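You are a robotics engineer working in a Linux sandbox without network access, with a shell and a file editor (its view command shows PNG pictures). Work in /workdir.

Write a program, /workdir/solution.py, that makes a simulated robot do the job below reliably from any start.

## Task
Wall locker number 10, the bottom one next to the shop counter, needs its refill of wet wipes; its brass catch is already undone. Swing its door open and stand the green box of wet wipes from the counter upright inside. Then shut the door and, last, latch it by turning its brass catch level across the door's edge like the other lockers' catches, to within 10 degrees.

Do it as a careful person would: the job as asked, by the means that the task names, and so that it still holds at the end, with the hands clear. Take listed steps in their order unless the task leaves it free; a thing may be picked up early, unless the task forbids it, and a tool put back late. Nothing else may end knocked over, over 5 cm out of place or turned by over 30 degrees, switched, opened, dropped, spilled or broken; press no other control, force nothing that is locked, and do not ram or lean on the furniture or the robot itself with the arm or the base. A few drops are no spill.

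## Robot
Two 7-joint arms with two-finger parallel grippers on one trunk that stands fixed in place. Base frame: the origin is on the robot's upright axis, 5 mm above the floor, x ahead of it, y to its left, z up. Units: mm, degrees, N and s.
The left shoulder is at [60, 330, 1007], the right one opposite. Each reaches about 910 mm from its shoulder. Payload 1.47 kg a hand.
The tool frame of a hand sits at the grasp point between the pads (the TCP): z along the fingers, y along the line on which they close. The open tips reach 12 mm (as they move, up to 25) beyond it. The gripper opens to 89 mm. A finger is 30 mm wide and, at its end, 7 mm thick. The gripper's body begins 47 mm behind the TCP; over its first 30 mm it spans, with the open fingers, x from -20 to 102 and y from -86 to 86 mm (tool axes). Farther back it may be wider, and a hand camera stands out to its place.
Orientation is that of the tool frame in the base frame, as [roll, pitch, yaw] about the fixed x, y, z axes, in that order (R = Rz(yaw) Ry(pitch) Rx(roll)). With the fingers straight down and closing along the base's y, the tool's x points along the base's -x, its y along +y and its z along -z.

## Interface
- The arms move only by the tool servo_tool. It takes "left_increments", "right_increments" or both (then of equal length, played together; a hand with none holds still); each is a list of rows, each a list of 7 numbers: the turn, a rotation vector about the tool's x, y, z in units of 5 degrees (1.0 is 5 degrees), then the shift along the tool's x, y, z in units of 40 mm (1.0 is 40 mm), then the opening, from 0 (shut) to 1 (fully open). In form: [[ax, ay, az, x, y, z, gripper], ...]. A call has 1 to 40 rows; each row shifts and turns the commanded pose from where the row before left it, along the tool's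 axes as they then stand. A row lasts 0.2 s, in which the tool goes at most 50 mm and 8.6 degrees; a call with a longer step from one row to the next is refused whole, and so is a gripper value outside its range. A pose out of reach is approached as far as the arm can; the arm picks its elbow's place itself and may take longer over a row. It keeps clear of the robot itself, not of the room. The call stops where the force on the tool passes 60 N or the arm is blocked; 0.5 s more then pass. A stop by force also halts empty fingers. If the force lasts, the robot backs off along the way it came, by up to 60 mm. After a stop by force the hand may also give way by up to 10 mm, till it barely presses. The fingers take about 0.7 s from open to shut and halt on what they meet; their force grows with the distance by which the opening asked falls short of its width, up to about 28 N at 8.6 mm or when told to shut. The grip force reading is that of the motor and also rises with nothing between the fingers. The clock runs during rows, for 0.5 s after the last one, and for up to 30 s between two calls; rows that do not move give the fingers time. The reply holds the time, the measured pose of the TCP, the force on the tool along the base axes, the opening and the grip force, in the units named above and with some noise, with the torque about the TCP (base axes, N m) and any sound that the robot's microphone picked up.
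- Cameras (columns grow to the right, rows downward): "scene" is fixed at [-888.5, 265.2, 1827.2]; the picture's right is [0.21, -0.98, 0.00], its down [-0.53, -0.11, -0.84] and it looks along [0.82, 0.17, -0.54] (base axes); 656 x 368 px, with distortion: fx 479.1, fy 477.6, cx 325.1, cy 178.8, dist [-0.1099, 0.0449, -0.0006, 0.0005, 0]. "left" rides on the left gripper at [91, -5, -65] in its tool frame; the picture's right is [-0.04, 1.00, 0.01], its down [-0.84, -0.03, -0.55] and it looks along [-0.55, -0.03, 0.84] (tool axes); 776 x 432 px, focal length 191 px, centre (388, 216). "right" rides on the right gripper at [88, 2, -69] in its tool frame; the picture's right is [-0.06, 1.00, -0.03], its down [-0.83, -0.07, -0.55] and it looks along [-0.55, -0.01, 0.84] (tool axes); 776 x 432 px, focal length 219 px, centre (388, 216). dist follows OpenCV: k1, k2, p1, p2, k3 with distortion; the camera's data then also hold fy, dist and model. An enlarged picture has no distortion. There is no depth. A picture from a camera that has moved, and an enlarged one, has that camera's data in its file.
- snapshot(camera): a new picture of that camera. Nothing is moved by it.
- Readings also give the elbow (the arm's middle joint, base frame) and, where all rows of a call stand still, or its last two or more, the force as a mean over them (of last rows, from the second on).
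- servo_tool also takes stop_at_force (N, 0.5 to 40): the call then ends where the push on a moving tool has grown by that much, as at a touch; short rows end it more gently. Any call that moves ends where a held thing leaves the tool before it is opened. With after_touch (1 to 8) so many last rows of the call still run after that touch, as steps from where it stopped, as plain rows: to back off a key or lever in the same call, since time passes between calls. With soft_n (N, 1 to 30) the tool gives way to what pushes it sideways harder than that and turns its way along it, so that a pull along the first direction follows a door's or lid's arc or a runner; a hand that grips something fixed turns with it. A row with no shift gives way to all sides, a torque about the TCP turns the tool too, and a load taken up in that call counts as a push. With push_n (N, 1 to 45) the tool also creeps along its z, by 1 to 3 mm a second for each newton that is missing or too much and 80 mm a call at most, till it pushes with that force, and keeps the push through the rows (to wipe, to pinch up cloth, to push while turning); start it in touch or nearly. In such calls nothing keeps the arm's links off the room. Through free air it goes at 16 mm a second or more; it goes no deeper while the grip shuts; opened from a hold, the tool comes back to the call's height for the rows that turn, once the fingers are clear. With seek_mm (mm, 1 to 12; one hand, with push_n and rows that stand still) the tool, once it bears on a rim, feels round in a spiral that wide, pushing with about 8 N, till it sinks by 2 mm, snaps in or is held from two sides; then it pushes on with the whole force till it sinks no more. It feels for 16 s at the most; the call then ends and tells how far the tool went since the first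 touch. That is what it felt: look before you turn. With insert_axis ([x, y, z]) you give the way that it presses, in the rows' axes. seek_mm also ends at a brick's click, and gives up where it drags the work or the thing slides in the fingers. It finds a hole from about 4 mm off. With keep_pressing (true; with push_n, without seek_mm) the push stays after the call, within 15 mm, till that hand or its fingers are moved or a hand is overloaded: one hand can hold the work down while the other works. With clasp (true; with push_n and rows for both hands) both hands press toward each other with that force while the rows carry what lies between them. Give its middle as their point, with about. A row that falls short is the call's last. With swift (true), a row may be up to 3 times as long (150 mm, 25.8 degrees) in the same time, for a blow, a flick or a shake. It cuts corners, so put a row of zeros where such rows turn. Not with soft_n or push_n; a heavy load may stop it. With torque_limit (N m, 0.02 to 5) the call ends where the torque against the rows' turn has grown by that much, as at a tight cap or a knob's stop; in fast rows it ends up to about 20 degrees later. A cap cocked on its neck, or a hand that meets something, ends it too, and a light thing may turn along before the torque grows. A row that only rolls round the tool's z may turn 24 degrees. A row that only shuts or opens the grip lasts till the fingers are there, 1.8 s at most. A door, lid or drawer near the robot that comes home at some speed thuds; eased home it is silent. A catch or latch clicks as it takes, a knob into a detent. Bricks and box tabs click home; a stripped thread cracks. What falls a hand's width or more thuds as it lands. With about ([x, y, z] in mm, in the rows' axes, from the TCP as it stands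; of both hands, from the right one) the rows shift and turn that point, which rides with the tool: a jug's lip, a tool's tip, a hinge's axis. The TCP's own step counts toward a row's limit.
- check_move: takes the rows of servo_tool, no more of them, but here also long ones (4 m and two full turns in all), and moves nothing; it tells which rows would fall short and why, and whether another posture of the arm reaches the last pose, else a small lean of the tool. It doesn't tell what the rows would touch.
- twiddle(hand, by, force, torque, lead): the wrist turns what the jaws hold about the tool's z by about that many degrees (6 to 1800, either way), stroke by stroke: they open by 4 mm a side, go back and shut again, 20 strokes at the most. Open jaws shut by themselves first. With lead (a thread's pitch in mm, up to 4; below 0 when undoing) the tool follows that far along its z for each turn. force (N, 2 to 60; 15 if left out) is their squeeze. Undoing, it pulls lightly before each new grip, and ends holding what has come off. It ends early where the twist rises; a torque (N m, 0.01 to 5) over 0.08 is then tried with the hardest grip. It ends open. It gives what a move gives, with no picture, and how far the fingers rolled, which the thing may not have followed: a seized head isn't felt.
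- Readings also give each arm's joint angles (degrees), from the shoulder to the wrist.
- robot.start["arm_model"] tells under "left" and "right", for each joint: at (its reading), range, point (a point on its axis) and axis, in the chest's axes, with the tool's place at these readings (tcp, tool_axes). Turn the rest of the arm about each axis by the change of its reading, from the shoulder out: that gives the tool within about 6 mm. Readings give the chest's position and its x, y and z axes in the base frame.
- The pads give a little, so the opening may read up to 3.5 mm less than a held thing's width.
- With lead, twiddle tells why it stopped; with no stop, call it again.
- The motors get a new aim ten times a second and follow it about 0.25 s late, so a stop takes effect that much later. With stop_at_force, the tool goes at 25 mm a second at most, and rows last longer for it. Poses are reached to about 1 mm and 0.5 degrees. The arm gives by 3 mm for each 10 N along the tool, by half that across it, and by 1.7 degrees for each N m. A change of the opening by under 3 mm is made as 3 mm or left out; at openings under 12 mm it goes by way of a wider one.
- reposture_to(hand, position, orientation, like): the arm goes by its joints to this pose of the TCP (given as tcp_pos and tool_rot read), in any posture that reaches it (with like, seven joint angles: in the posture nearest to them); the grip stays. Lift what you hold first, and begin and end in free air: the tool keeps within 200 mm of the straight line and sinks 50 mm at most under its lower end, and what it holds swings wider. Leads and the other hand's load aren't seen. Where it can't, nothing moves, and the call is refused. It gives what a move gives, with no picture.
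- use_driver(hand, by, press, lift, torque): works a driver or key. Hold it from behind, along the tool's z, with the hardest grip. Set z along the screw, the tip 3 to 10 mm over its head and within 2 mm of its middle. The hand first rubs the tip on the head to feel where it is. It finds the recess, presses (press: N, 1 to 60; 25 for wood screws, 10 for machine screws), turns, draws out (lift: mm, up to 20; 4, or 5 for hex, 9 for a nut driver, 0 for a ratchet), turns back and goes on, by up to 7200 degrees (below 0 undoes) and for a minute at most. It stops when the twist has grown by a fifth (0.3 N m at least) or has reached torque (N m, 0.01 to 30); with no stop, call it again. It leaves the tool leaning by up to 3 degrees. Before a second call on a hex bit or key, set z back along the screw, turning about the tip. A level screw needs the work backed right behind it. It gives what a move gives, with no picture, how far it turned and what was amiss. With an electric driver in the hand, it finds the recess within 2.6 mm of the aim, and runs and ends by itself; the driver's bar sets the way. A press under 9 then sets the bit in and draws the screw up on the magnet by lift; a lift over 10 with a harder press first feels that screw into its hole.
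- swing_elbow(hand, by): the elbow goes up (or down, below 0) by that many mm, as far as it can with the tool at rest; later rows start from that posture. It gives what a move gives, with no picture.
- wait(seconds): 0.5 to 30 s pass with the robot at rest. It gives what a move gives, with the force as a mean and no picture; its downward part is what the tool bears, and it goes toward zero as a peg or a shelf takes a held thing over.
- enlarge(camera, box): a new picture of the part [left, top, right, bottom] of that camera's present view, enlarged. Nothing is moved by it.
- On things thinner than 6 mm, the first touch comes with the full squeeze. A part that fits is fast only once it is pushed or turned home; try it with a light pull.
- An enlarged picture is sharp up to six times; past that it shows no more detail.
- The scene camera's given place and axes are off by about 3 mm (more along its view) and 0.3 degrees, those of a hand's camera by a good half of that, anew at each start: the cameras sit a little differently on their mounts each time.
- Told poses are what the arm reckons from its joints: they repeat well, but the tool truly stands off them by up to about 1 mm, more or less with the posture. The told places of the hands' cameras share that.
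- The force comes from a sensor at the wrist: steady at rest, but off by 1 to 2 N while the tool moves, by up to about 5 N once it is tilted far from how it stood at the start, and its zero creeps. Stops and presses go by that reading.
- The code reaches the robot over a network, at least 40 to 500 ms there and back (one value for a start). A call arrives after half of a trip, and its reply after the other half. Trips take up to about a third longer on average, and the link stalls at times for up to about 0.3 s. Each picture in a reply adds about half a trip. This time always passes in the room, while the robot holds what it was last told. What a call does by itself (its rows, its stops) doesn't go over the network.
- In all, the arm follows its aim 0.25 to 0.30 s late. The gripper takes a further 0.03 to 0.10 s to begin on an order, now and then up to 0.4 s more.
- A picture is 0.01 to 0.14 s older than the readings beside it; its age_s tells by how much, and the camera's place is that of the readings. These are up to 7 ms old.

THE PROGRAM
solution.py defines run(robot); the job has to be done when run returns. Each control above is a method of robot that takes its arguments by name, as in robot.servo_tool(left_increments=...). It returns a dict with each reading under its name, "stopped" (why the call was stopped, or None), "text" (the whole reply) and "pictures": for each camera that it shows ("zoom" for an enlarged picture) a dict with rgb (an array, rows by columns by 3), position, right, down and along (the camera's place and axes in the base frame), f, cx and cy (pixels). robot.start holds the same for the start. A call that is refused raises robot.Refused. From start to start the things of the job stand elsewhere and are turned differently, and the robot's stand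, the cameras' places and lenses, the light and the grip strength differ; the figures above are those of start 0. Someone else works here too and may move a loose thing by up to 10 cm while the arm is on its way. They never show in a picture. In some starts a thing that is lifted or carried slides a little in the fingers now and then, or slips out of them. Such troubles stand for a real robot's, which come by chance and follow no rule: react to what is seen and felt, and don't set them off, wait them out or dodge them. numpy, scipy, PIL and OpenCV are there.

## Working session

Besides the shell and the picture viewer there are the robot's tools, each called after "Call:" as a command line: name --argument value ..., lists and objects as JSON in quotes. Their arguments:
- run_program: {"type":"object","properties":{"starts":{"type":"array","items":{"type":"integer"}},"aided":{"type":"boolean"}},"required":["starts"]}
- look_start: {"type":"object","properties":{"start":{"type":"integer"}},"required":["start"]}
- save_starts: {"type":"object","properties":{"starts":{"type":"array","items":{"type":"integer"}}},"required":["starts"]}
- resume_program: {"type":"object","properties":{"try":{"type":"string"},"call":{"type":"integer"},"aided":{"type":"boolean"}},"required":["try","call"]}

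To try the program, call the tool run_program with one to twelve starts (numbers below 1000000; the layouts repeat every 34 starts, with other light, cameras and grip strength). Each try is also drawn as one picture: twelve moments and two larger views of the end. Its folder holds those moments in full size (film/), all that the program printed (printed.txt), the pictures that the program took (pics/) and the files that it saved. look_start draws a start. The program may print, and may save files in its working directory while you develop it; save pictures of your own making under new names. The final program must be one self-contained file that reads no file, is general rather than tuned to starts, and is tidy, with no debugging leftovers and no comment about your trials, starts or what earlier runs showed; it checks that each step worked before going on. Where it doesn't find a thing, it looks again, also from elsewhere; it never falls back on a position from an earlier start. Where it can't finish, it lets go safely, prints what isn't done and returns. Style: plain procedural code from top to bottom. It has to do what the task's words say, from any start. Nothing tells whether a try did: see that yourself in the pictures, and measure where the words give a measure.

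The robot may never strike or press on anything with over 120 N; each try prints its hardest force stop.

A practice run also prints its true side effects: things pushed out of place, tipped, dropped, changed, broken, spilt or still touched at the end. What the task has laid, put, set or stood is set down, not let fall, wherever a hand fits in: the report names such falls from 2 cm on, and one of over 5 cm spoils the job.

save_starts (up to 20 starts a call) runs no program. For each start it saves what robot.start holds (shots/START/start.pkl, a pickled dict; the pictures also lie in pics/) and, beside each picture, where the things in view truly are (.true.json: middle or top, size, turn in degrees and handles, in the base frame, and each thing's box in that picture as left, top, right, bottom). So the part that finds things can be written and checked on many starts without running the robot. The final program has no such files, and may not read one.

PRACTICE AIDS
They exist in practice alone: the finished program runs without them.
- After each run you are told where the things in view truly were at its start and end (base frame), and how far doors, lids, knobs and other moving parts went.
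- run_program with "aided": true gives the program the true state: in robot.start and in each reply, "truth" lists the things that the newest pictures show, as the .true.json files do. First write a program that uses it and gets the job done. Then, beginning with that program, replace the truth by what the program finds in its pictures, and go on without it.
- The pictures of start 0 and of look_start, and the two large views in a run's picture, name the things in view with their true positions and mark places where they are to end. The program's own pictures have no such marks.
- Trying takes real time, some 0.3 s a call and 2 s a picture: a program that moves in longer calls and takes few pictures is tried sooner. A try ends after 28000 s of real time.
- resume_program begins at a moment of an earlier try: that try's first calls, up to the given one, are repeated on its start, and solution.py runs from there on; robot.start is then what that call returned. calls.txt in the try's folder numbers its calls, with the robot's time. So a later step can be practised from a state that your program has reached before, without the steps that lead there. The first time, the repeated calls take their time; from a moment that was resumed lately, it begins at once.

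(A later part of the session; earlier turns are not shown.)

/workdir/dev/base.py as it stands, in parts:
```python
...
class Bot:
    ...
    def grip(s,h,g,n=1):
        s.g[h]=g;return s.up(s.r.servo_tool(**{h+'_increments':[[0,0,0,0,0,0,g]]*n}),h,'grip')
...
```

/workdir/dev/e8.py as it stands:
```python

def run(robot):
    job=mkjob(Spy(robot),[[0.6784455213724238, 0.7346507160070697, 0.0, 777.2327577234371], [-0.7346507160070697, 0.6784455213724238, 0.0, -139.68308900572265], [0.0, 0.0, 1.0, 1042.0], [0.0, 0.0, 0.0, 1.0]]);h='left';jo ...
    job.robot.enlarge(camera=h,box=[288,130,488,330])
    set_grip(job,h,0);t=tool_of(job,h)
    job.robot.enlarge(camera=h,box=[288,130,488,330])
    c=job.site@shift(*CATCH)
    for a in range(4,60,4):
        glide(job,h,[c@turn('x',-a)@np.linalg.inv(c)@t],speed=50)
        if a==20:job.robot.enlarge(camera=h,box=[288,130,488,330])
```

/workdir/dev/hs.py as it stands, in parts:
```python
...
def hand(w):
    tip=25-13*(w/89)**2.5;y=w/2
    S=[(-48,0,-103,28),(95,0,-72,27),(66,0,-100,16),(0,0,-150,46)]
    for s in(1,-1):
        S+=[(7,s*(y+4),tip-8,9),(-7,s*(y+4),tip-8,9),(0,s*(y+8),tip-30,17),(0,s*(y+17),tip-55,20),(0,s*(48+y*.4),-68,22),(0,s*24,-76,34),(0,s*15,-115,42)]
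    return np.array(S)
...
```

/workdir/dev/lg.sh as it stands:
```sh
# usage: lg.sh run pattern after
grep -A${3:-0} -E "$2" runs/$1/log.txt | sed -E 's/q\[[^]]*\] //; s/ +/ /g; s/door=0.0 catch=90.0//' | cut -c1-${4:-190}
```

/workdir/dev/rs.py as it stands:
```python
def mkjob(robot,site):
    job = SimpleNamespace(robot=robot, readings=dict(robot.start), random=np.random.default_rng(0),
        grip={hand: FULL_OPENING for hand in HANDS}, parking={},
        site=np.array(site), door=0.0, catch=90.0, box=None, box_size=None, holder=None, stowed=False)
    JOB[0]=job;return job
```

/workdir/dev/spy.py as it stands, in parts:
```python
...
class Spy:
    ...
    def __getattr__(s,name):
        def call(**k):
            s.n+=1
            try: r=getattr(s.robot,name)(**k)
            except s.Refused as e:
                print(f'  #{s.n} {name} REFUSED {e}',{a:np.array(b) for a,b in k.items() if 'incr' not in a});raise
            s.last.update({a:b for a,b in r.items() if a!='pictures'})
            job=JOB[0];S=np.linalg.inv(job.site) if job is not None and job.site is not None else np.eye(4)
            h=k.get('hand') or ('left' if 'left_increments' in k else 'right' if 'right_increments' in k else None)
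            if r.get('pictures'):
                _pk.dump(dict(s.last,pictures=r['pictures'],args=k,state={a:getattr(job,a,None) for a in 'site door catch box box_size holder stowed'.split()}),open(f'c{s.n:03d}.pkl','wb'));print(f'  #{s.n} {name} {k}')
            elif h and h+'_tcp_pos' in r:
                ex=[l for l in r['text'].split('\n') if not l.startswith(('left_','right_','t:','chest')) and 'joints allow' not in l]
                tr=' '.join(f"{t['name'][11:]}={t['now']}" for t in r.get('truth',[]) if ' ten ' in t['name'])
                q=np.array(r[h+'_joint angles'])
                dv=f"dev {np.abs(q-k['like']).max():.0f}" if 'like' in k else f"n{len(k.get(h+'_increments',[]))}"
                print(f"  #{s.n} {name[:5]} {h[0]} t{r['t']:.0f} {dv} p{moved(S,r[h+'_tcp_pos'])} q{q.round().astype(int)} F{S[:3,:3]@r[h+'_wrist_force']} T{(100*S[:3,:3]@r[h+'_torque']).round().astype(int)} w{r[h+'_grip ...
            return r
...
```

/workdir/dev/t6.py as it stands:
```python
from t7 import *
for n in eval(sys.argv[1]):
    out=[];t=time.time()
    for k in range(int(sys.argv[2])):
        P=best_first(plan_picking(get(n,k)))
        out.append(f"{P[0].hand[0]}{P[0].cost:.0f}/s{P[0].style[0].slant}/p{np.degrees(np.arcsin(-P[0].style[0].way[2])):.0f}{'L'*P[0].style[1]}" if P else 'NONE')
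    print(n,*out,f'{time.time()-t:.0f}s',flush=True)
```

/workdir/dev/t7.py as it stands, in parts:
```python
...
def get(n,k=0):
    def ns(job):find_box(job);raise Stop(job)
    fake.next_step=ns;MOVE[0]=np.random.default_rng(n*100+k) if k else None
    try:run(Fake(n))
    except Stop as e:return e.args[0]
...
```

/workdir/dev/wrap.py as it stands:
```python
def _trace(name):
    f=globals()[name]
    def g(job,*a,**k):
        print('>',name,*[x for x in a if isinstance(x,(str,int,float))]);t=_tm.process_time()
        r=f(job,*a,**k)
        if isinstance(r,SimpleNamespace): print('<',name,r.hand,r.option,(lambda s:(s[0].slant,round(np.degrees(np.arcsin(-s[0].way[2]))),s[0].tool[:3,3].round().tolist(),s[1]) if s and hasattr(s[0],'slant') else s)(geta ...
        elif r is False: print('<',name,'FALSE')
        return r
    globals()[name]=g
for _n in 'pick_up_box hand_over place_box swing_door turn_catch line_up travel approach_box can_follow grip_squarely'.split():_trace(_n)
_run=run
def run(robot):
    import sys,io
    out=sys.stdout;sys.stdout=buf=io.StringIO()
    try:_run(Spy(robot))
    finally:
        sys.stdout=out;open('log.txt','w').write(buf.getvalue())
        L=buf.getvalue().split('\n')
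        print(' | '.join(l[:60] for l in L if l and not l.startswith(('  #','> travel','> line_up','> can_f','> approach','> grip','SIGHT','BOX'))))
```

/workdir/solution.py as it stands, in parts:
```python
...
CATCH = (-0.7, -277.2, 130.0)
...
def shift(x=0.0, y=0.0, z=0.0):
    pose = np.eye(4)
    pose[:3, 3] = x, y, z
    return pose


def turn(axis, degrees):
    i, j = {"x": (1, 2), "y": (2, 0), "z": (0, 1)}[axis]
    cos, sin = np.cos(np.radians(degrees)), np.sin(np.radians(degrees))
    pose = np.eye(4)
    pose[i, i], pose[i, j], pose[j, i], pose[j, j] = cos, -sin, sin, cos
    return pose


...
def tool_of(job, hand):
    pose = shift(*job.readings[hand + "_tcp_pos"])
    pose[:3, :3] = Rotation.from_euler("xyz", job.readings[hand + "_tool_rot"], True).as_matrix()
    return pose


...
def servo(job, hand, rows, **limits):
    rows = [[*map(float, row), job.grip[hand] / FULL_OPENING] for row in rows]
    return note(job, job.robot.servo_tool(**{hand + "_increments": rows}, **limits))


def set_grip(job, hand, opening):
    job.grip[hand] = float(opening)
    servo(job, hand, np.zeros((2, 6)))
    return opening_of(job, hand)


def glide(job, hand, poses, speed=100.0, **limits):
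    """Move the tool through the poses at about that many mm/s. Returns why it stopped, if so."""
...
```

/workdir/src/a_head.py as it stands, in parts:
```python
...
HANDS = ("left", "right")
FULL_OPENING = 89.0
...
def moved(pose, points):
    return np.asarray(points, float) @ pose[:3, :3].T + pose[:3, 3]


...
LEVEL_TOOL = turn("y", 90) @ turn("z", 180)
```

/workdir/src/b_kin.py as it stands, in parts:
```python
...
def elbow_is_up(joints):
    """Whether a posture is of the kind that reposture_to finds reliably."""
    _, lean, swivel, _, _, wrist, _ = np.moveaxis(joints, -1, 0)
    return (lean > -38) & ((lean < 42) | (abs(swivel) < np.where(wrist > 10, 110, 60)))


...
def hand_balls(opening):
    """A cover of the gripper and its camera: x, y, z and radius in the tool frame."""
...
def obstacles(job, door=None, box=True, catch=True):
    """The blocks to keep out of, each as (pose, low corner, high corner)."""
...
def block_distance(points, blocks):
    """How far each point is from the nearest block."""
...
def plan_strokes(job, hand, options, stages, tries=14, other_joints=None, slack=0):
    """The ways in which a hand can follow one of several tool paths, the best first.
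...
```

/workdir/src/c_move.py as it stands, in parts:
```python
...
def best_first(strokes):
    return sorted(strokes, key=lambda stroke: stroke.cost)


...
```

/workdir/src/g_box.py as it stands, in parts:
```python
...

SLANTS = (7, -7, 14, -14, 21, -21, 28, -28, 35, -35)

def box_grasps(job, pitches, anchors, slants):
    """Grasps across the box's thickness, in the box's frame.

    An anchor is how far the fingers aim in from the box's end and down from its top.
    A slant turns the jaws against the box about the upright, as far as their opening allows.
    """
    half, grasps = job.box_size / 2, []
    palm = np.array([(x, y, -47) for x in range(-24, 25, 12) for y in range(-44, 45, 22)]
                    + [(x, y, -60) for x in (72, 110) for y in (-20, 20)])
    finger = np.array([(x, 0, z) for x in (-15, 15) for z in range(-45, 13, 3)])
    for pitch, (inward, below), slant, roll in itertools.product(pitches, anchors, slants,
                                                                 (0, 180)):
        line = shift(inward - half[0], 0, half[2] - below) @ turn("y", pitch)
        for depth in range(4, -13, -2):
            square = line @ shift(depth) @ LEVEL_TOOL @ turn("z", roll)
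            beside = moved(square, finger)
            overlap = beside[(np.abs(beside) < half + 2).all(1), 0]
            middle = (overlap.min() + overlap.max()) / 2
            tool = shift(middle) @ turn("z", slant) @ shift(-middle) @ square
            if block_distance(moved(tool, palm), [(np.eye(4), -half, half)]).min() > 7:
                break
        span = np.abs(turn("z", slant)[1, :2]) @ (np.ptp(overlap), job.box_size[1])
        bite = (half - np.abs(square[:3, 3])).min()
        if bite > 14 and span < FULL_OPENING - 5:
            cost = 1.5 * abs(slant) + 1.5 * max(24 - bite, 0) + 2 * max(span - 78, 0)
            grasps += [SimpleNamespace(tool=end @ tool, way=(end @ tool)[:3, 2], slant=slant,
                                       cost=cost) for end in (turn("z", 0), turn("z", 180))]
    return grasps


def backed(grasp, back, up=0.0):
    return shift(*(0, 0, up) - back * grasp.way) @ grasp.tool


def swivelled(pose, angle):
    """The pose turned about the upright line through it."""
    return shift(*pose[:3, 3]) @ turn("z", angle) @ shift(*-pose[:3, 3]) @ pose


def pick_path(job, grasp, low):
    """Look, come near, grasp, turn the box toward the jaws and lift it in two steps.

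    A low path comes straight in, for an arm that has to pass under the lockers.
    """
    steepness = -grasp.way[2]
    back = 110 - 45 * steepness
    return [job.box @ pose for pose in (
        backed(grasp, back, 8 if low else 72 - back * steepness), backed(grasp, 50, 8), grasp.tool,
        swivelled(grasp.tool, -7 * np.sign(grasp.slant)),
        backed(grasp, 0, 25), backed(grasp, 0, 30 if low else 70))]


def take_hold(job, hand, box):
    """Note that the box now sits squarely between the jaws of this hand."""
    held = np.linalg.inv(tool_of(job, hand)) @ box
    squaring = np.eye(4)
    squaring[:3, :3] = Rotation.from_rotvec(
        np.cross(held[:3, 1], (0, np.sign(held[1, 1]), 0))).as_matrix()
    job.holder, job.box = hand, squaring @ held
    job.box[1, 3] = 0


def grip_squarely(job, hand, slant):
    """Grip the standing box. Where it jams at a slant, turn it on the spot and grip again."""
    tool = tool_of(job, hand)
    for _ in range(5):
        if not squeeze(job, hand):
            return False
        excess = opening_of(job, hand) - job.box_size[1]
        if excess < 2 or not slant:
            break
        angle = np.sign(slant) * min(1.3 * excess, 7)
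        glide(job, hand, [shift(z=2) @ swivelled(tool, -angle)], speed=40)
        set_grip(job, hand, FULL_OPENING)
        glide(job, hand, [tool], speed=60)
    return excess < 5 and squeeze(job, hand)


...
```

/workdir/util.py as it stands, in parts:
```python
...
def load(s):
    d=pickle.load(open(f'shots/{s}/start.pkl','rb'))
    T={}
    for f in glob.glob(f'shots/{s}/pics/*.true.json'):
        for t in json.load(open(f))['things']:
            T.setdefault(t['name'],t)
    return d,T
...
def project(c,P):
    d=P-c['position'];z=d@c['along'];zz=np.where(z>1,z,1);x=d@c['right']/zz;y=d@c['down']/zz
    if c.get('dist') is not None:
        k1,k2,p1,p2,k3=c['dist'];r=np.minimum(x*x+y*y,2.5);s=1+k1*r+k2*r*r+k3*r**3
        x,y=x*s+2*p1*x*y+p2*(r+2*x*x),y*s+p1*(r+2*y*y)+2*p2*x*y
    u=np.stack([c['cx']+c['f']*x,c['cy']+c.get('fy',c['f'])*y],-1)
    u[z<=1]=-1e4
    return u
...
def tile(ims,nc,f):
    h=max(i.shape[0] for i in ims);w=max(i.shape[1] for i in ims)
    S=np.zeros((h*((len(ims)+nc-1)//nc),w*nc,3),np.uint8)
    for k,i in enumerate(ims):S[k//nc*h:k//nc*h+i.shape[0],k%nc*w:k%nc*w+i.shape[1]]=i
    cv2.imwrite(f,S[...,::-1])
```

Call:
resume_program --try "015_start5" --call 86 --aided true

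```text
start 5: the program ran to its end; ended at 174 s after 18 calls; force stops 0; side effects: lockers catch is still touched; picture: runs/016_start5/film.png
truly, at the start (base frame, mm): locker ten door middle [683.0, -234.0, 1153.0], turned to 0.0 degrees (shut 0.0, open 88.0); wet wipes box middle [840.0, 92.0, 945.0], turned -127.0 degrees; locker ten catch middle [568.0, -321.0, 1181.0], turned to 90.0 degrees (shut 0.0, open 90.0); locker eight door middle [470.0, -431.0, 1393.0], turned to 0.0 degrees (shut 0.0, open 88.0); locker eleven door middle [470.0, -431.0, 1153.0], turned to 0.0 degrees (shut 0.0, open 88.0); locker seven catch middle [574.0, -315.0, 1412.0], turned to -0.0 degrees (shut 0.0, open 90.0); locker eleven catch middle [361.0, -512.0, 1172.0], turned to -0.0 degrees (shut 0.0, open 90.0); locker seven door middle [683.0, -234.0, 1393.0], turned to 0.0 degrees (shut 0.0, open 88.0); locker nine door middle [257.0, -627.0, 1393.0], turned to 0.0 degrees (shut 0.0, open 88.0); locker twelve door middle [257.0, -627.0, 1153.0], turned to 0.0 degrees (shut 0.0, open 88.0)
truly, at the end (base frame, mm): locker ten door middle [683.0, -234.0, 1153.0], turned to 0.0 degrees (shut 0.0, open 88.0); wet wipes box middle [739.0, -298.0, 1101.0], turned 133.0 degrees; locker ten catch middle [568.0, -321.0, 1181.0], turned to 89.4 degrees (shut 0.0, open 90.0); locker eleven door middle [470.0, -431.0, 1153.0], turned to 0.0 degrees (shut 0.0, open 88.0); locker nine door middle [257.0, -627.0, 1393.0], turned to 0.0 degrees (shut 0.0, open 88.0); locker twelve door middle [257.0, -627.0, 1153.0], turned to 0.0 degrees (shut 0.0, open 88.0); locker eleven catch middle [361.0, -512.0, 1172.0], turned to -0.0 degrees (shut 0.0, open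 90.0); locker seven catch middle [574.0, -315.0, 1412.0], turned to -0.0 degrees (shut 0.0, open 90.0); locker twelve catch middle [148.0, -709.0, 1172.0], turned to -0.0 degrees (shut 0.0, open 90.0); locker seven door middle [683.0, -234.0, 1393.0], turned to 0.0 degrees (shut 0.0, open 88.0); locker eight door middle [470.0, -431.0, 1393.0], turned to 0.0 degrees (shut 0.0, open 88.0); strawberry cologne bottle middle [-81.0, -724.0, 1291.0], turned 139.0 degrees; strawberry cologne bottle middle [-128.0, -673.0, 1291.0], turned 146.0 degrees; strawberry cologne bottle middle [-175.0, -622.0, 1291.0], turned 147.0 degrees; coconut cologne bottle middle [-221.0, -573.0, 1291.0], turned 135.0 degrees; strawberry cologne bottle middle [-133.0, -773.0, 1291.0], turned 125.0 degrees
truly, parts that move: locker ten door turns from 0 (shut) to 88 (open) degrees: 0 at the start, 0 to 85.2 on the way, 0 at the end; locker ten catch turns from 0 (shut) to 90 (open) degrees: 90 at the start, 89.4 to 90 on the way, 89.4 at the end; locker eight door turns from 0 (shut) to 88 (open) degrees: 0 at the start, 0 to 0 on the way, 0 at the end; locker eleven door turns from 0 (shut) to 88 (open) degrees: 0 at the start, 0 to 0 on the way, 0 at the end; locker seven catch turns from 0 (shut) to 90 (open) degrees: -0 at the start, -0 to -0 on the way, -0 at the end; locker eleven catch turns from 0 (shut) to 90 (open) degrees: -0 at the start, -0 to -0 on the way, -0 at the end; locker seven door turns from 0 (shut) to 88 (open) degrees: 0 at the start, 0 to 0 on the way, 0 at the end; locker nine door turns from 0 (shut) to 88 (open) degrees: 0 at the start, 0 to 0 on the way, 0 at the end
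  #1 enlarge {'camera': 'left', 'box': [288, 130, 488, 330]}
  #2 servo l t158 n2 p[ -35.6 -276.7  129.9] q[ 48  39  15  81  23 -33 -29] F[2.7 2.8 2.4] T[-2 44 -8] w5.9/28.3 door=0.0 catch=90.0
  #3 enlarge {'camera': 'left', 'box': [288, 130, 488, 330]}
  #4 servo l t160 n2 p[ -35.6 -276.8  130. ] q[ 48  39  16  81  24 -34 -28] F[2.7 2.  3.3] T[69 79 -4] w7.3/28.2 door=0.0 catch=90.0
  #5 servo l t161 n2 p[ -36.  -276.9  130.3] q[ 46  39  18  81  23 -34 -24] F[3.3 1.5 3.6] T[67 74 -5] w9.2/27.8 door=0.0 catch=89.9
  #6 servo l t162 n2 p[ -36.  -277.2  130. ] q[ 46  40  20  80  25 -34 -22] F[1.  2.7 4.7] T[75 49 -8] w10.8/28.0 door=0.0 catch=89.9
  #7 servo l t163 n2 p[ -36.  -277.2  130. ] q[ 45  40  21  80  25 -34 -19] F[-1.9  2.5  4. ] T[ 78  40 -12] w12.4/28.1 door=0.0 catch=89.8
  #8 servo l t164 n2 p[ -36.  -277.2  129.8] q[ 44  40  23  80  25 -34 -16] F[-0.4  2.5  4.4] T[ 78  45 -10] w13.5/28.3 door=0.0 catch=89.8
  #9 enlarge {'camera': 'left', 'box': [288, 130, 488, 330]}
  #10 servo l t166 n2 p[ -35.8 -277.3  129.2] q[ 43  41  25  80  25 -35 -13] F[-3.6  1.8  3.5] T[74 51 -8] w15.1/28.4 door=0.0 catch=89.7
  #11 servo l t167 n1 p[ -35.7 -277.5  129.3] q[ 42  41  26  80  27 -34 -11] F[-4.   0.8  2.3] T[ 74  49 -12] w16.5/28.2 door=0.0 catch=89.7
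  #12 servo l t168 n1 p[ -35.6 -277.7  129. ] q[ 41  41  28  79  26 -35  -8] F[-3.9  1.1  2.7] T[ 71  53 -14] w17.6/28.1 door=0.0 catch=89.6
  #13 servo l t168 n1 p[ -35.5 -277.8  129.1] q[ 40  42  29  79  27 -35  -6] F[-4.   0.1  2.4] T[ 73  38 -21] w18.9/27.9 door=0.0 catch=89.6
  #14 servo l t170 n1 p[ -35.3 -278.1  128.9] q[ 40  42  31  79  27 -36  -4] F[-2.2 -0.7  2.7] T[ 70  25 -18] w20.0/27.8 door=0.0 catch=89.5
  #15 servo l t171 n2 p[ -35.2 -277.7  129.6] q[ 39  42  32  79  28 -35  -1] F[-2.1 -1.7  2.4] T[ 70  31 -25] w20.8/28.1 door=0.0 catch=89.5
  #16 servo l t172 n1 p[ -35.2 -277.5  129.8] q[ 39  43  34  78  28 -36   1] F[ 1.5 -3.2  2.6] T[ 62  46 -18] w21.6/28.1 door=0.0 catch=89.4
  #17 servo l t173 n2 p[ -35.1 -277.   130.1] q[ 37  43  36  78  28 -36   4] F[ 3.3 -2.9  3.6] T[ 64  50 -20] w22.4/27.5 door=0.0 catch=89.4
  #18 servo l t174 n2 p[ -35.2 -276.9  130.1] q[ 37  44  37  78  28 -37   7] F[ 2.4 -2.5  3.4] T[ 58  38 -23] w23.2/28.2 door=0.0 catch=89.4
```

```bash
cd /workdir && python - <<'EOF'
import pickle,util,cv2,numpy as np
ims=[]
for f in ('016_start5/c001','016_start5/c009'):
    d=pickle.load(open(f'runs/{f}.pkl','rb'));ims.append(cv2.resize(d['pictures']['zoom']['rgb'],(500,500)))
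for t in d['truth']:
    if ' ten ' in t['name'] or 'seven catch' in t['name']:print(t)
d=pickle.load(open('runs/015_start5/c085.pkl','rb'));c=d['pictures']['left'];S=np.load('runs/015_start5/site.npy')
u=util.project(c,(S@[-10,-277,140,1])[None,:3])[0].astype(int)
ims.append(cv2.resize(c['rgb'][u[1]-70:u[1]+70,u[0]-70:u[0]+70],(500,500),interpolation=cv2.INTER_CUBIC))
util.tile(ims,3,'/tmp/v.png')
EOF
bash dev/lg.sh 015_start8 'turn_catch' 30 | tail -8;  bash dev/lg.sh 011_start3 'turn_catch' 30 | tail -8
```

```text
{'name': 'locker ten door', 'centre': [683.0, -234.0, 1153.0], 'handles': [[596.0, -279.0, 1092.0]], 'moves': 'turns', 'axis': [0.0, 0.0, -1.0], 'pivot': [777.0, -140.0, 1042.0], 'now': 0.0, 'shut_open': [0.0, 88.0]}
{'name': 'locker ten catch', 'centre': [568.0, -321.0, 1181.0], 'handles': [[562.0, -315.0, 1172.0]], 'moves': 'turns', 'axis': [0.68, -0.73, 0.0], 'pivot': [573.0, -327.0, 1172.0], 'now': 89.8, 'shut_open': [0.0, 90.0]}
{'name': 'locker seven catch', 'centre': [574.0, -315.0, 1412.0], 'handles': [[562.0, -315.0, 1412.0]], 'moves': 'turns', 'axis': [0.68, -0.73, 0.0], 'pivot': [573.0, -327.0, 1412.0], 'now': -0.0, 'shut_open': [0.0, 90.0]}
> can_follow right
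 #136 servo r t214 n4 p[ -35.9 -277.2 130.4] F[-1.8 0.4 0.2] T[-2 2 -4] w35.1/0.1 
 #137 servo r t215 n2 p[ -35.9 -277.5 130.2] F[-1.8 -0.8 0.2] T[-4 2 -6] w5.9/27.4 
 #138 servo r t222 n24 p[ -35.8 -277.1 129.6] F[-2.6 -0. -2.5] T[16 15 7] w5.9/28.0 door=0.0 catch=0.3
 #139 servo r t224 n2 p[ -35.8 -276.9 130.3] F[-2. 0.3 0.3] T[-2 4 -4] w34.7/0.0 door=0.0 catch=0.2
 #140 servo r t225 n5 p[ -90.7 -277. 130.2] F[-1.5 0.3 0.2] T[-2 3 -3] w34.7/0.1 door=0.0 catch=0.2
 #141 snapshot {'camera': 'right'}
Done
> can_follow left
 #113 servo l t224 n4 p[ -35.1 -276.8 129.9] F[ 0.5 0. -1.5] T[ 3 -18 -4] w35.1/0.1 
 #114 servo l t226 n2 p[ -34.9 -275.2 130. ] F[-0.4 2.9 -0.5] T[27 12 7] w6.0/23.5 
 #115 servo l t231 n24 p[ -35. -275.7 130.4] F[ 1. 5.2 -1.1] T[ 47 -16 -4] w6.0/23.5 door=0.0 catch=-0.0
 #116 servo l t233 n2 p[ -35. -275.7 130.4] F[ 0.3 -0. -1.1] T[ 2 -13 -2] w34.8/0.0 door=0.0 catch=0.0
 #117 servo l t235 n5 p[ -91. -279.1 130. ] F[ 0.2 0.2 -1. ] T[ 4 -12 -5] w34.8/0.1 door=0.0 catch=0.0
 #118 snapshot {'camera': 'left'}
Done
```

View /tmp/v.png

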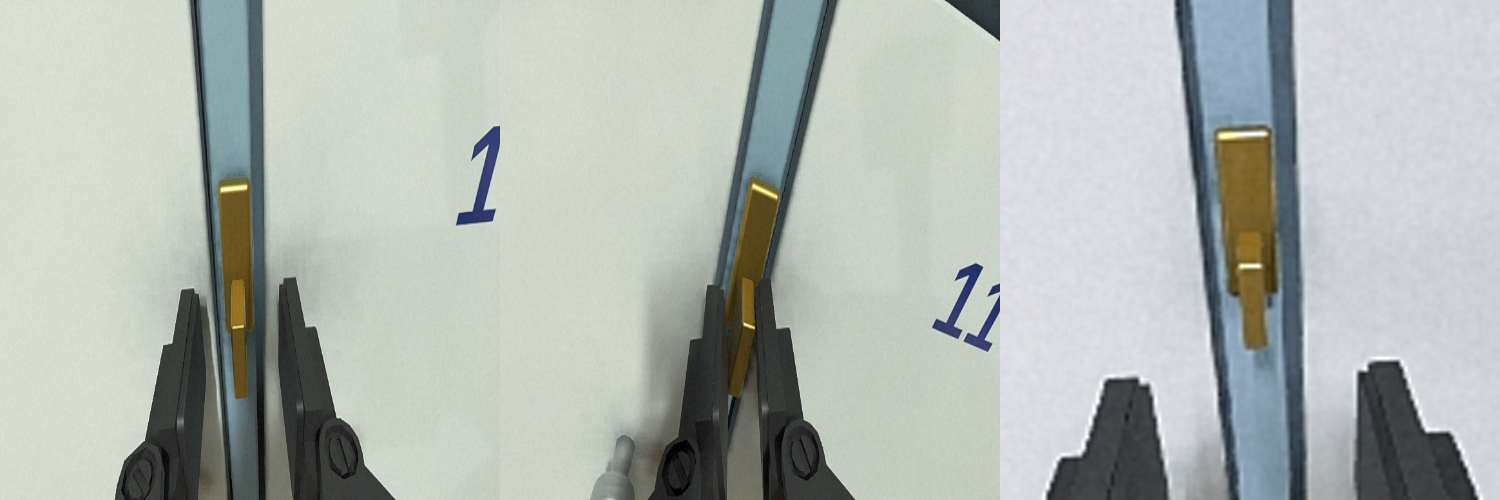

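```bash
cd /workdir && python - <<'EOF'
import numpy as np
S=np.load('/workdir/runs/015_start5/site.npy').tolist()
open('/workdir/dev/e8.py','w').write(f'''
def run(robot):
    job=mkjob(Spy(robot),{S});h='left';job.grip[h]=35
    set_grip(job,h,26);t=shift(z=22)@tool_of(job,h)
    glide(job,h,[t]);glide(job,h,[t@shift(z=16)],speed=4,stop_at_force=3)
    servo(job,h,np.zeros((2,6)))
    glide(job,h,[tool_of(job,h)@shift(z=-1)],speed=10)
    set_grip(job,h,0);t=tool_of(job,h)
    job.robot.enlarge(camera=h,box=[288,130,488,330])
    c=job.site@shift(*CATCH)
    for a in (3,6,9,12,20,30,45,60,75,85,90,93,96):
        glide(job,h,[c@turn('x',-a)@np.linalg.inv(c)@t],speed=50)
        if a in (20,90):job.robot.enlarge(camera=h,box=[288,130,488,330])
    set_grip(job,h,26)
''')
EOF
sed -i "s/ q{q.round().astype(int)} F/ F/; s/\*( \[r\['stopped'\]\] if r\['stopped'\] else \[\]),\*ex)/*([r['stopped'].split(':')[-1].split(';')[0]] if r['stopped'] else []),*[e for e in ex if not e.startswith('stopped')])/" dev/spy.py
cat src/*.py dev/spy.py dev/rs.py dev/e8.py > solution.py
```

```text
(no output)
```

Call:
resume_program --try "015_start5" --call 86 --aided true

```text
start 5: the program ran to its end; ended at 184 s after 23 calls; force stops 0; side effects: the hand isn't clear of lockers door; picture: runs/017_start5/film.png
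truly, at the start (base frame, mm): locker ten door middle [683.0, -234.0, 1153.0], turned to 0.0 degrees (shut 0.0, open 88.0); wet wipes box middle [840.0, 92.0, 945.0], turned -127.0 degrees; locker ten catch middle [568.0, -321.0, 1181.0], turned to 90.0 degrees (shut 0.0, open 90.0); locker eight door middle [470.0, -431.0, 1393.0], turned to 0.0 degrees (shut 0.0, open 88.0); locker eleven door middle [470.0, -431.0, 1153.0], turned to 0.0 degrees (shut 0.0, open 88.0); locker seven catch middle [574.0, -315.0, 1412.0], turned to -0.0 degrees (shut 0.0, open 90.0); locker eleven catch middle [361.0, -512.0, 1172.0], turned to -0.0 degrees (shut 0.0, open 90.0); locker seven door middle [683.0, -234.0, 1393.0], turned to 0.0 degrees (shut 0.0, open 88.0); locker nine door middle [257.0, -627.0, 1393.0], turned to 0.0 degrees (shut 0.0, open 88.0); locker twelve door middle [257.0, -627.0, 1153.0], turned to 0.0 degrees (shut 0.0, open 88.0)
truly, at the end (base frame, mm): locker ten door middle [683.0, -234.0, 1153.0], turned to -0.0 degrees (shut 0.0, open 88.0); locker ten catch middle [574.0, -315.0, 1172.0], turned to -0.0 degrees (shut 0.0, open 90.0); locker eleven door middle [470.0, -431.0, 1153.0], turned to -0.0 degrees (shut 0.0, open 88.0); locker nine door middle [257.0, -627.0, 1393.0], turned to 0.0 degrees (shut 0.0, open 88.0); locker twelve door middle [257.0, -627.0, 1153.0], turned to 0.0 degrees (shut 0.0, open 88.0); locker eleven catch middle [361.0, -512.0, 1172.0], turned to -0.0 degrees (shut 0.0, open 90.0); locker seven catch middle [574.0, -315.0, 1412.0], turned to -0.0 degrees (shut 0.0, open 90.0); locker seven door middle [683.0, -234.0, 1393.0], turned to 0.0 degrees (shut 0.0, open 88.0); locker twelve catch middle [148.0, -709.0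, 1172.0], turned to -0.0 degrees (shut 0.0, open 90.0); locker eight door middle [470.0, -431.0, 1393.0], turned to 0.0 degrees (shut 0.0, open 88.0); strawberry cologne bottle middle [-81.0, -724.0, 1291.0], turned 139.0 degrees; strawberry cologne bottle middle [-128.0, -673.0, 1291.0], turned 146.0 degrees; strawberry cologne bottle middle [-175.0, -622.0, 1291.0], turned 147.0 degrees; coconut cologne bottle middle [-221.0, -573.0, 1291.0], turned 135.0 degrees; strawberry cologne bottle middle [-133.0, -773.0, 1291.0], turned 125.0 degrees; strawberry cologne bottle middle [-181.0, -722.0, 1291.0], turned 130.0 degrees
truly, parts that move: locker ten door turns from 0 (shut) to 88 (open) degrees: 0 at the start, 0 to 0 on the way, -0 at the end; locker ten catch turns from 0 (shut) to 90 (open) degrees: 90 at the start, -0 to 90 on the way, -0 at the end; locker eight door turns from 0 (shut) to 88 (open) degrees: 0 at the start, 0 to 0 on the way, 0 at the end; locker eleven door turns from 0 (shut) to 88 (open) degrees: 0 at the start, 0 to 0 on the way, -0 at the end; locker seven catch turns from 0 (shut) to 90 (open) degrees: -0 at the start, -0 to -0 on the way, -0 at the end; locker eleven catch turns from 0 (shut) to 90 (open) degrees: -0 at the start, -0 to -0 on the way, -0 at the end; locker seven door turns from 0 (shut) to 88 (open) degrees: 0 at the start, 0 to 0 on the way, 0 at the end; locker nine door turns from 0 (shut) to 88 (open) degrees: 0 at the start, 0 to 0 on the way, 0 at the end
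T[ -2  36 -17] w25.9/0.1 door=0.0 catch=90.0
  #2 servo l t159 n2 p[ -36.1 -278.2  152.3] F[2.9 0.7 2.2] T[ -1  34 -10] w25.9/0.0 door=0.0 catch=90.0
  #3 servo l t163 n21 p[ -25.  -277.4  151.3] F[2.4 1.4 2.4] T[ -3  40 -17] w25.9/0.1 door=-0.0 catch=90.0  the force on the tool changed by as much as was asked
  #4 servo l t164 n2 p[ -25.1 -277.4  151.5] F[2.4 1.4 2.3] T[ -2  39 -19] w25.9/0.1 door=-0.0 catch=90.0
  #5 servo l t165 n1 p[ -26.4 -277.1  152.2] F[3.2 1.4 2.4] T[ -2  37 -19] w25.9/0.1 door=-0.0 catch=90.0
  #6 servo l t166 n2 p[ -26.2 -276.8  151.8] F[0.2 2.9 2.4] T[ -1  49 -11] w14.0/28.3 door=-0.0 catch=90.0
  #7 enlarge {'camera': 'left', 'box': [288, 130, 488, 330]}
  #8 servo l t167 n1 p[ -26.4 -276.5  151.6] F[1.  1.1 2.4] T[ 95   2 -35] w14.3/27.8 door=-0.0 catch=89.1
  #9 servo l t168 n2 p[ -26.2 -275.   151.6] F[1.3 0.7 2.4] T[ 93 -13 -35] w14.9/27.8 door=-0.0 catch=85.2
  #10 servo l t169 n1 p[ -26.3 -274.   151.5] F[ 1.6 -1.2  2.7] T[ 87   6 -28] w14.9/28.0 door=-0.0 catch=82.5
  #11 servo l t170 n1 p[ -26.3 -273.   151.4] F[ 3.4 -1.8  2.4] T[ 89 -20 -31] w14.9/28.3 door=-0.0 catch=80.1
  #12 servo l t172 n3 p[ -26.1 -270.2  150.5] F[ 2.2 -3.   3.2] T[ 81  82 -20] w15.1/27.8 door=-0.0 catch=71.8
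  #13 enlarge {'camera': 'left', 'box': [288, 130, 488, 330]}
  #14 servo l t173 n3 p[ -26.3 -266.8  149.4] F[ 2.8 -3.5  2.7] T[ 79  70 -30] w15.1/28.6 door=-0.0 catch=62.2
  #15 servo l t175 n4 p[ -26.3 -262.4  146.1] F[ 3.7 -4.8  3.4] T[ 84 -22  -8] w15.1/27.4 door=-0.0 catch=47.3
  #16 servo l t176 n4 p[ -26.2 -258.8  141.6] F[ 2.  -5.   5.8] T[83  1 -9] w15.1/28.0 door=-0.0 catch=32.2
  #17 servo l t178 n4 p[ -26.3 -256.7  136.4] F[ 5.4 -5.4  7.4] T[ 82  52 -54] w15.1/27.6 door=-0.0 catch=17.1
  #18 servo l t179 n3 p[ -26.4 -255.4  132.7] F[ 5.1 -6.3  8. ] T[82  5 11] w15.1/28.2 door=-0.0 catch=6.8
  #19 servo l t180 n2 p[ -26.4 -255.4  130.9] F[ 6.8 -6.9  9.2] T[81  3  8] w14.9/28.4 door=-0.0 catch=2.0
  #20 enlarge {'camera': 'left', 'box': [288, 130, 488, 330]}
  #21 servo l t181 n1 p[ -26.4 -255.3  130.1] F[ 5.8 -5.8 11.9] T[106  30 -57] w15.1/27.7 door=-0.0 catch=-0.0
  #22 servo l t182 n1 p[ -26.4 -255.4  130.2] F[ 5.1 -5.7 14.5] T[117  24 -39] w17.3/27.8 door=-0.0 catch=-0.0
  #23 servo l t184 n2 p[ -26.5 -254.9  130.3] F[3.2 1.4 2.5] T[ -3  38 -20] w25.7/0.0 door=-0.0 catch=-0.0 left hand out of reach, approached as far as the arm can: row 1 (row 1: the arm can't take that pose from this posture; short by 0.0 mm and 3.0 degrees)
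```

```bash
cd /workdir && cat > dev/t9.py <<'EOF'
from t7 import *
def cp(job,flip,tilt,lean,fixed,lever=0,depth=35):
    out=[]
    for angle in np.linspace(90,0,7):
        P=job.site@shift(*CATCH)@turn('x',angle-90)@shift(-16,0,lever)@LEVEL_TOOL@turn('z',flip)
        if fixed: P=job.site@shift(*CATCH)@shift(-16)@turn('z',lean)@turn('y',tilt)@turn('x',angle-90)@shift(0,0,lever)@LEVEL_TOOL@turn('z',flip)
        else:P=P@turn('y',tilt)
        out.append(P@shift(z=16-depth))
    return [out[0]@shift(z=-45),*out,out[-1]@shift(z=-45)]
for n in range(34):
    job=get(n);job.box=None;S=np.linalg.inv(job.site);st=[(obstacles(job,catch=False),hand_balls(35))]*9;o=[]
    for name,a in (('bar',(0,0,0,22,28)),('fin',(0,0,0)),('t-20',(-20,0,0)),('t20',(20,0,0)),('t40',(40,0,0)),('b10',(10,0,0,22,30)),('b-10',(-10,0,0,22,30))):
        P=best_first([p for h in HANDS for p in plan_strokes(job,h,[(cp(job,f,*a),0) for f in (0,180)],st,tries=80)])
        o.append(name+':'+(f"{P[0].hand[0]}{P[0].cost:.0f}{'du'[int(elbow_is_up(P[0].track[0]))]}" if P else '-'))
    if n in (0,6,8,10,20,24) or any(x.endswith(('-','d')) for x in o[:2]):print(n,[moved(S,job.arms[h].points[1]).round() for h in HANDS],*o,flush=True)
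EOF
python dev/t9.py
```

```text
0 [array([-393., -238.,  -24.]), array([-823., -739.,  -24.])] bar:l74d fin:l67d t-20:l58d t20:l57d t40:l55u b10:l65d b-10:l76d
6 [array([-965., -397.,  -29.]), array([-305., -373.,  -29.])] bar:r69d fin:r66d t-20:r56d t20:r44d t40:r42d b10:r49d b-10:r51d
8 [array([-976., -427.,  -36.]), array([-316., -452.,  -36.])] bar:r37u fin:r32u t-20:r37d t20:r41d t40:r36d b10:r57d b-10:r48d
10 [array([-1009.,  -388.,   -32.]), array([-351., -344.,  -32.])] bar:r73d fin:r68d t-20:r44d t20:r50d t40:r43d b10:r56d b-10:r52d
20 [array([-957., -409.,  -29.]), array([-300., -475.,  -29.])] bar:r41u fin:r30u t-20:r33d t20:r43d t40:r41d b10:r51u b-10:r43d
24 [array([-1015.,  -417.,   -35.]), array([-356., -450.,  -35.])] bar:r36u fin:r30u t-20:r36d t20:r40d t40:r36d b10:r45d b-10:r44d
```

```bash
cd /workdir && grep -v -E '^ +\[' runs/015_start12/log.txt | sed -E 's/q\[[^]]*\] //; s/ +/ /g; s/door=0.0 catch=90.0//; s/.name.: .wet wipes box., //; s/.size.*yaw/yaw/;s/.foot_top_z.*\}//' | grep -v '^>' | cut -c1-200 | sed -n '14,50p'
```

```text
 #9 snapshot {'camera': 'scene'}
BOX {'centre': [912.0, 21.0, 947.0], yaw': 111.0, 'tilt': 0, 
 #10 repos l t17 dev 1 p[-158.9 214.5 28.9] F[ 1.3 -0.1 -0.8] T[-3 -6 1] w88.8/0.1 
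 #11 repos l t18 dev 3 p[-144.2 202.1 13.5] F[ 1.6 -0.1 -0.6] T[-2 -5 3] w88.8/0.2 
< line_up left 770 (namespace(tool=array([[-0.3, -0.6, -0.8, 36.9],
 #12 snapshot {'camera': 'left'}
SIGHT {'centre': [912.0, 21.0, 947.0], yaw': 111.0, 'tilt': 0,  delta [0. 0. 0.] 0.0 own tilt 0.0
 #13 servo l t23 n4 p[-103.3 210. -34.1] F[ 1.3 -0.2 -0.4] T[ 0 -3 5] w88.8/0.1 
 #14 snapshot {'camera': 'left'}
SIGHT {'centre': [912.0, 21.0, 947.0], yaw': 111.0, 'tilt': 0,  delta [0. 0. 0.] 0.0 own tilt 0.0
 #15 servo l t26 n4 p[-70.4 217.5 -47.2] F[ 0.4 -1. -1.3] T[ 4 -9 1] w88.8/0.5  stopped in row 4 (left hand): the force on the tool changed by as much as was asked; the commanded pose now lies on the 
 #16 servo l t29 n9 p[-145.2 202.1 13. ] F[ 1.6 0.4 -0.9] T[-1 -7 -2] w88.8/0.0 
< approach_box FALSE
 #17 snapshot {'camera': 'scene'}
BOX {'centre': [911.0, 21.0, 947.0], yaw': 111.0, 'tilt': 0, 
 #18 repos l t32 dev 1 p[-144.9 201.9 13.2] F[ 1.4 0.1 -0.8] T[-1 -7 0] w88.8/0.3 
< line_up left 770 (namespace(tool=array([[-0.3, -0.6, -0.8, 36.9],
 #19 snapshot {'camera': 'left'}
SIGHT {'centre': [911.0, 21.0, 947.0], yaw': 111.0, 'tilt': 0,  delta [0. 0. 0.] 0.0 own tilt 0.0
 #20 servo l t36 n4 p[-104.3 208.8 -33.8] F[ 1.3 0.1 -1.1] T[ 1 -11 2] w88.8/0.0 
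 #21 snapshot {'camera': 'left'}
SIGHT {'centre': [911.0, 21.0, 947.0], yaw': 111.0, 'tilt': 0,  delta [0. 0. 0.] 0.0 own tilt 0.0
 #22 servo l t39 n4 p[-69.9 216.7 -47.9] F[ 0.9 -0.8 -0.8] T[ 0 -7 -4] w88.8/0.2  stopped in row 4 (left hand): the force on the tool changed by as much as was asked; the commanded pose now lies on th
 #23 servo l t42 n9 p[-145.5 201.2 12.8] F[ 1.6 0.2 -0.9] T[-1 -5 1] w88.8/0.0 
< approach_box FALSE
 #24 snapshot {'camera': 'scene'}
BOX {'centre': [911.0, 21.0, 947.0], yaw': 112.0, 'tilt': 0, 
 #25 repos l t44 dev 0 p[-144.5 199.4 13.6] F[ 1.5 -0.1 -0.9] T[ 0 -7 4] w88.8/0.1 
< line_up left 770 (namespace(tool=array([[-0.3, -0.6, -0.8, 36.9],
 #26 snapshot {'camera': 'left'}
SIGHT {'centre': [911.0, 21.0, 947.0], yaw': 112.0, 'tilt': 0,  delta [0. 0. 0.] 0.0 own tilt 0.0
 #27 servo l t48 n4 p[-104. 207.5 -34.4] F[ 1.3 0. -1. ] T[ 1 -9 2] w88.8/0.1 
 #28 snapshot {'camera': 'left'}
SIGHT {'centre': [911.0, 21.0, 947.0], yaw': 112.0, 'tilt': 0,  delta [0. 0. 0.] 0.0 own tilt 0.0
 #29 servo l t52 n4 p[-71.9 214.4 -49.6] F[ 1.9 -1.8 -0.5] T[ 1 -9 1] w88.8/0.3  stopped in row 4 (left hand): the force on the tool changed by as much as was asked; the commanded pose now lies on the
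 #30 servo l t55 n9 p[-145.6 199.2 12.8] F[ 1.6 0. -1.1] T[ 1 -10 3] w88.8/0.1 
< approach_box FALSE
```

```bash
cd /workdir && python - <<'EOF'
p='src/g_box.py';s=open(p).read()
a=s.index('    half, grasps = job.box_size / 2, []');b=s.index('def backed')
s=s[:a]+'''    half, grasps = job.box_size / 2, []
    palm = np.array([(x, y, -47) for x in range(-24, 25, 12) for y in range(-44, 45, 11)]
                    + [(x, y, -60) for x in (72, 110) for y in (-20, 20)])
    sides = half * np.array(list(itertools.product(np.linspace(-1, 1, 41), (-1, 1),
                                                   np.linspace(-1, 1, 31))))
    for pitch, (inward, below), slant, roll in itertools.product(pitches, anchors, slants,
                                                                 (0, 180)):
        aim = (shift(inward - half[0], 0, half[2] - below) @ turn("z", slant) @ turn("y", pitch)
               @ LEVEL_TOOL @ turn("z", roll))
        for depth in range(4, -15, -2):
            x, y, z = moved(np.linalg.inv(aim @ shift(z=depth)), sides).T
            between = (np.abs(x) < 16) & (z < 13)
            if len(set(sides[between, 1])) < 2:
                break
            span = np.ptp(y[between])
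            tool = aim @ shift(0, y[between].min() + span / 2, depth)
            bite = min((half - np.abs(tool[:3, 3])).min(),
                       *(-z[between & (sides[:, 1] * side > 0)].min() + 18 for side in (1, -1)))
            if (span < FULL_OPENING - 5 and bite > 14
                    and block_distance(moved(tool, palm), [(np.eye(4), -half, half)]).min() > 7):
                cost = 1.5 * abs(slant) + 1.5 * max(24 - bite, 0) + 2 * max(span - 78, 0)
                grasps += [SimpleNamespace(tool=turn("z", end) @ tool, slant=slant, cost=cost)
                           for end in (0, 180)]
                break
    return grasps


'''+s[b:]
a=s.index('def backed');b=s.index('def swivelled')
s=s[:a]+'''def backed(tool, back, up=0.0):
    return shift(z=up) @ tool @ shift(z=-back)


'''+s[b:]
s=s.replace("steepness = -grasp.way[2]","tool = job.box @ grasp.tool\n    steepness = -tool[2, 2]")
a=s.index('    return [job.box @ pose for pose in (');b=s.index('def take_hold')
s=s[:a]+'''    return [backed(tool, back, 8 if low else 72 - back * steepness), backed(tool, 50, 8), tool,
            swivelled(tool, 7 * np.sign(grasp.slant)),
            backed(tool, 0, 25), backed(tool, 0, 30 if low else 70)]


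'''+s[b:]
s=s.replace("swivelled(tool, -angle)","swivelled(tool, angle)").replace(", 35, -35)",")")
open(p,'w').write(s)
EOF
sed -i 's/P\[0\].style\[0\].way\[2\]/P[0].style[0].tool[2,2]/' dev/t6.py; sed -i 's/s\[0\].way\[2\]/s[0].tool[2,2]/' dev/wrap.py
export OMP_NUM_THREADS=1; python dev/t6.py "[4,5,6,8,9]" 8 > /tmp/a.txt & python dev/t6.py "[12,15,16,18,28]" 8  >/tmp/b.txt; wait; cat /tmp/a.txt /tmp/b.txt
```

```text
4 l19/s0/p52 l9/s0/p52 l9/s0/p66 l60/s14/p30 l9/s0/p52 l10/s0/p52 l40/s7/p52 l20/s0/p52 2s
5 r26/s0/p-0L r63/s-7/p-0L r12/s0/p20 l6/s0/p20 r52/s-7/p-0L r76/s-14/p-0L r49/s-7/p-0L l6/s0/p20 4s
6 r22/s0/p82 NONE r11/s0/p82 NONE NONE r11/s0/p82 r8/s0/p82 r11/s0/p82 5s
8 r42/s14/p52 r37/s14/p52 r112/s28/p20 r38/s14/p52 r37/s14/p52 r96/s28/p20 r62/s14/p30 r28/s7/p40 7s
9 r76/s-14/p-0L r139/s-28/p-0L r12/s0/p20 NONE NONE r123/s-28/p-0L r102/s-28/p-0L r36/s-14/p10 7s
12 l51/s14/p30 l98/s21/p40 l74/s14/p30 l118/s21/p20 l63/s14/p30 NONE l49/s14/p30 l100/s14/p30 6s
15 l15/s0/p30 l61/s7/p20 l121/s-21/p20 l10/s0/p52 NONE NONE l14/s0/p40 NONE 5s
16 r17/s0/p20 l6/s0/p30 r39/s0/p-0L r30/s0/p20 l6/s0/p20 l7/s0/p20 r11/s0/p30 l7/s0/p20 4s
18 l8/s0/p66 l46/s0/p-0L l32/s-7/p-0 l29/s-7/p-0 l7/s0/p66 l46/s0/p-0L l13/s0/p52 l7/s0/p66 4s
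28 l20/s0/p66 l8/s0/p66 l8/s0/p82 l8/s0/p66 l100/s14/p52 l8/s0/p66 l8/s0/p66 l8/s0/p66 3s
```

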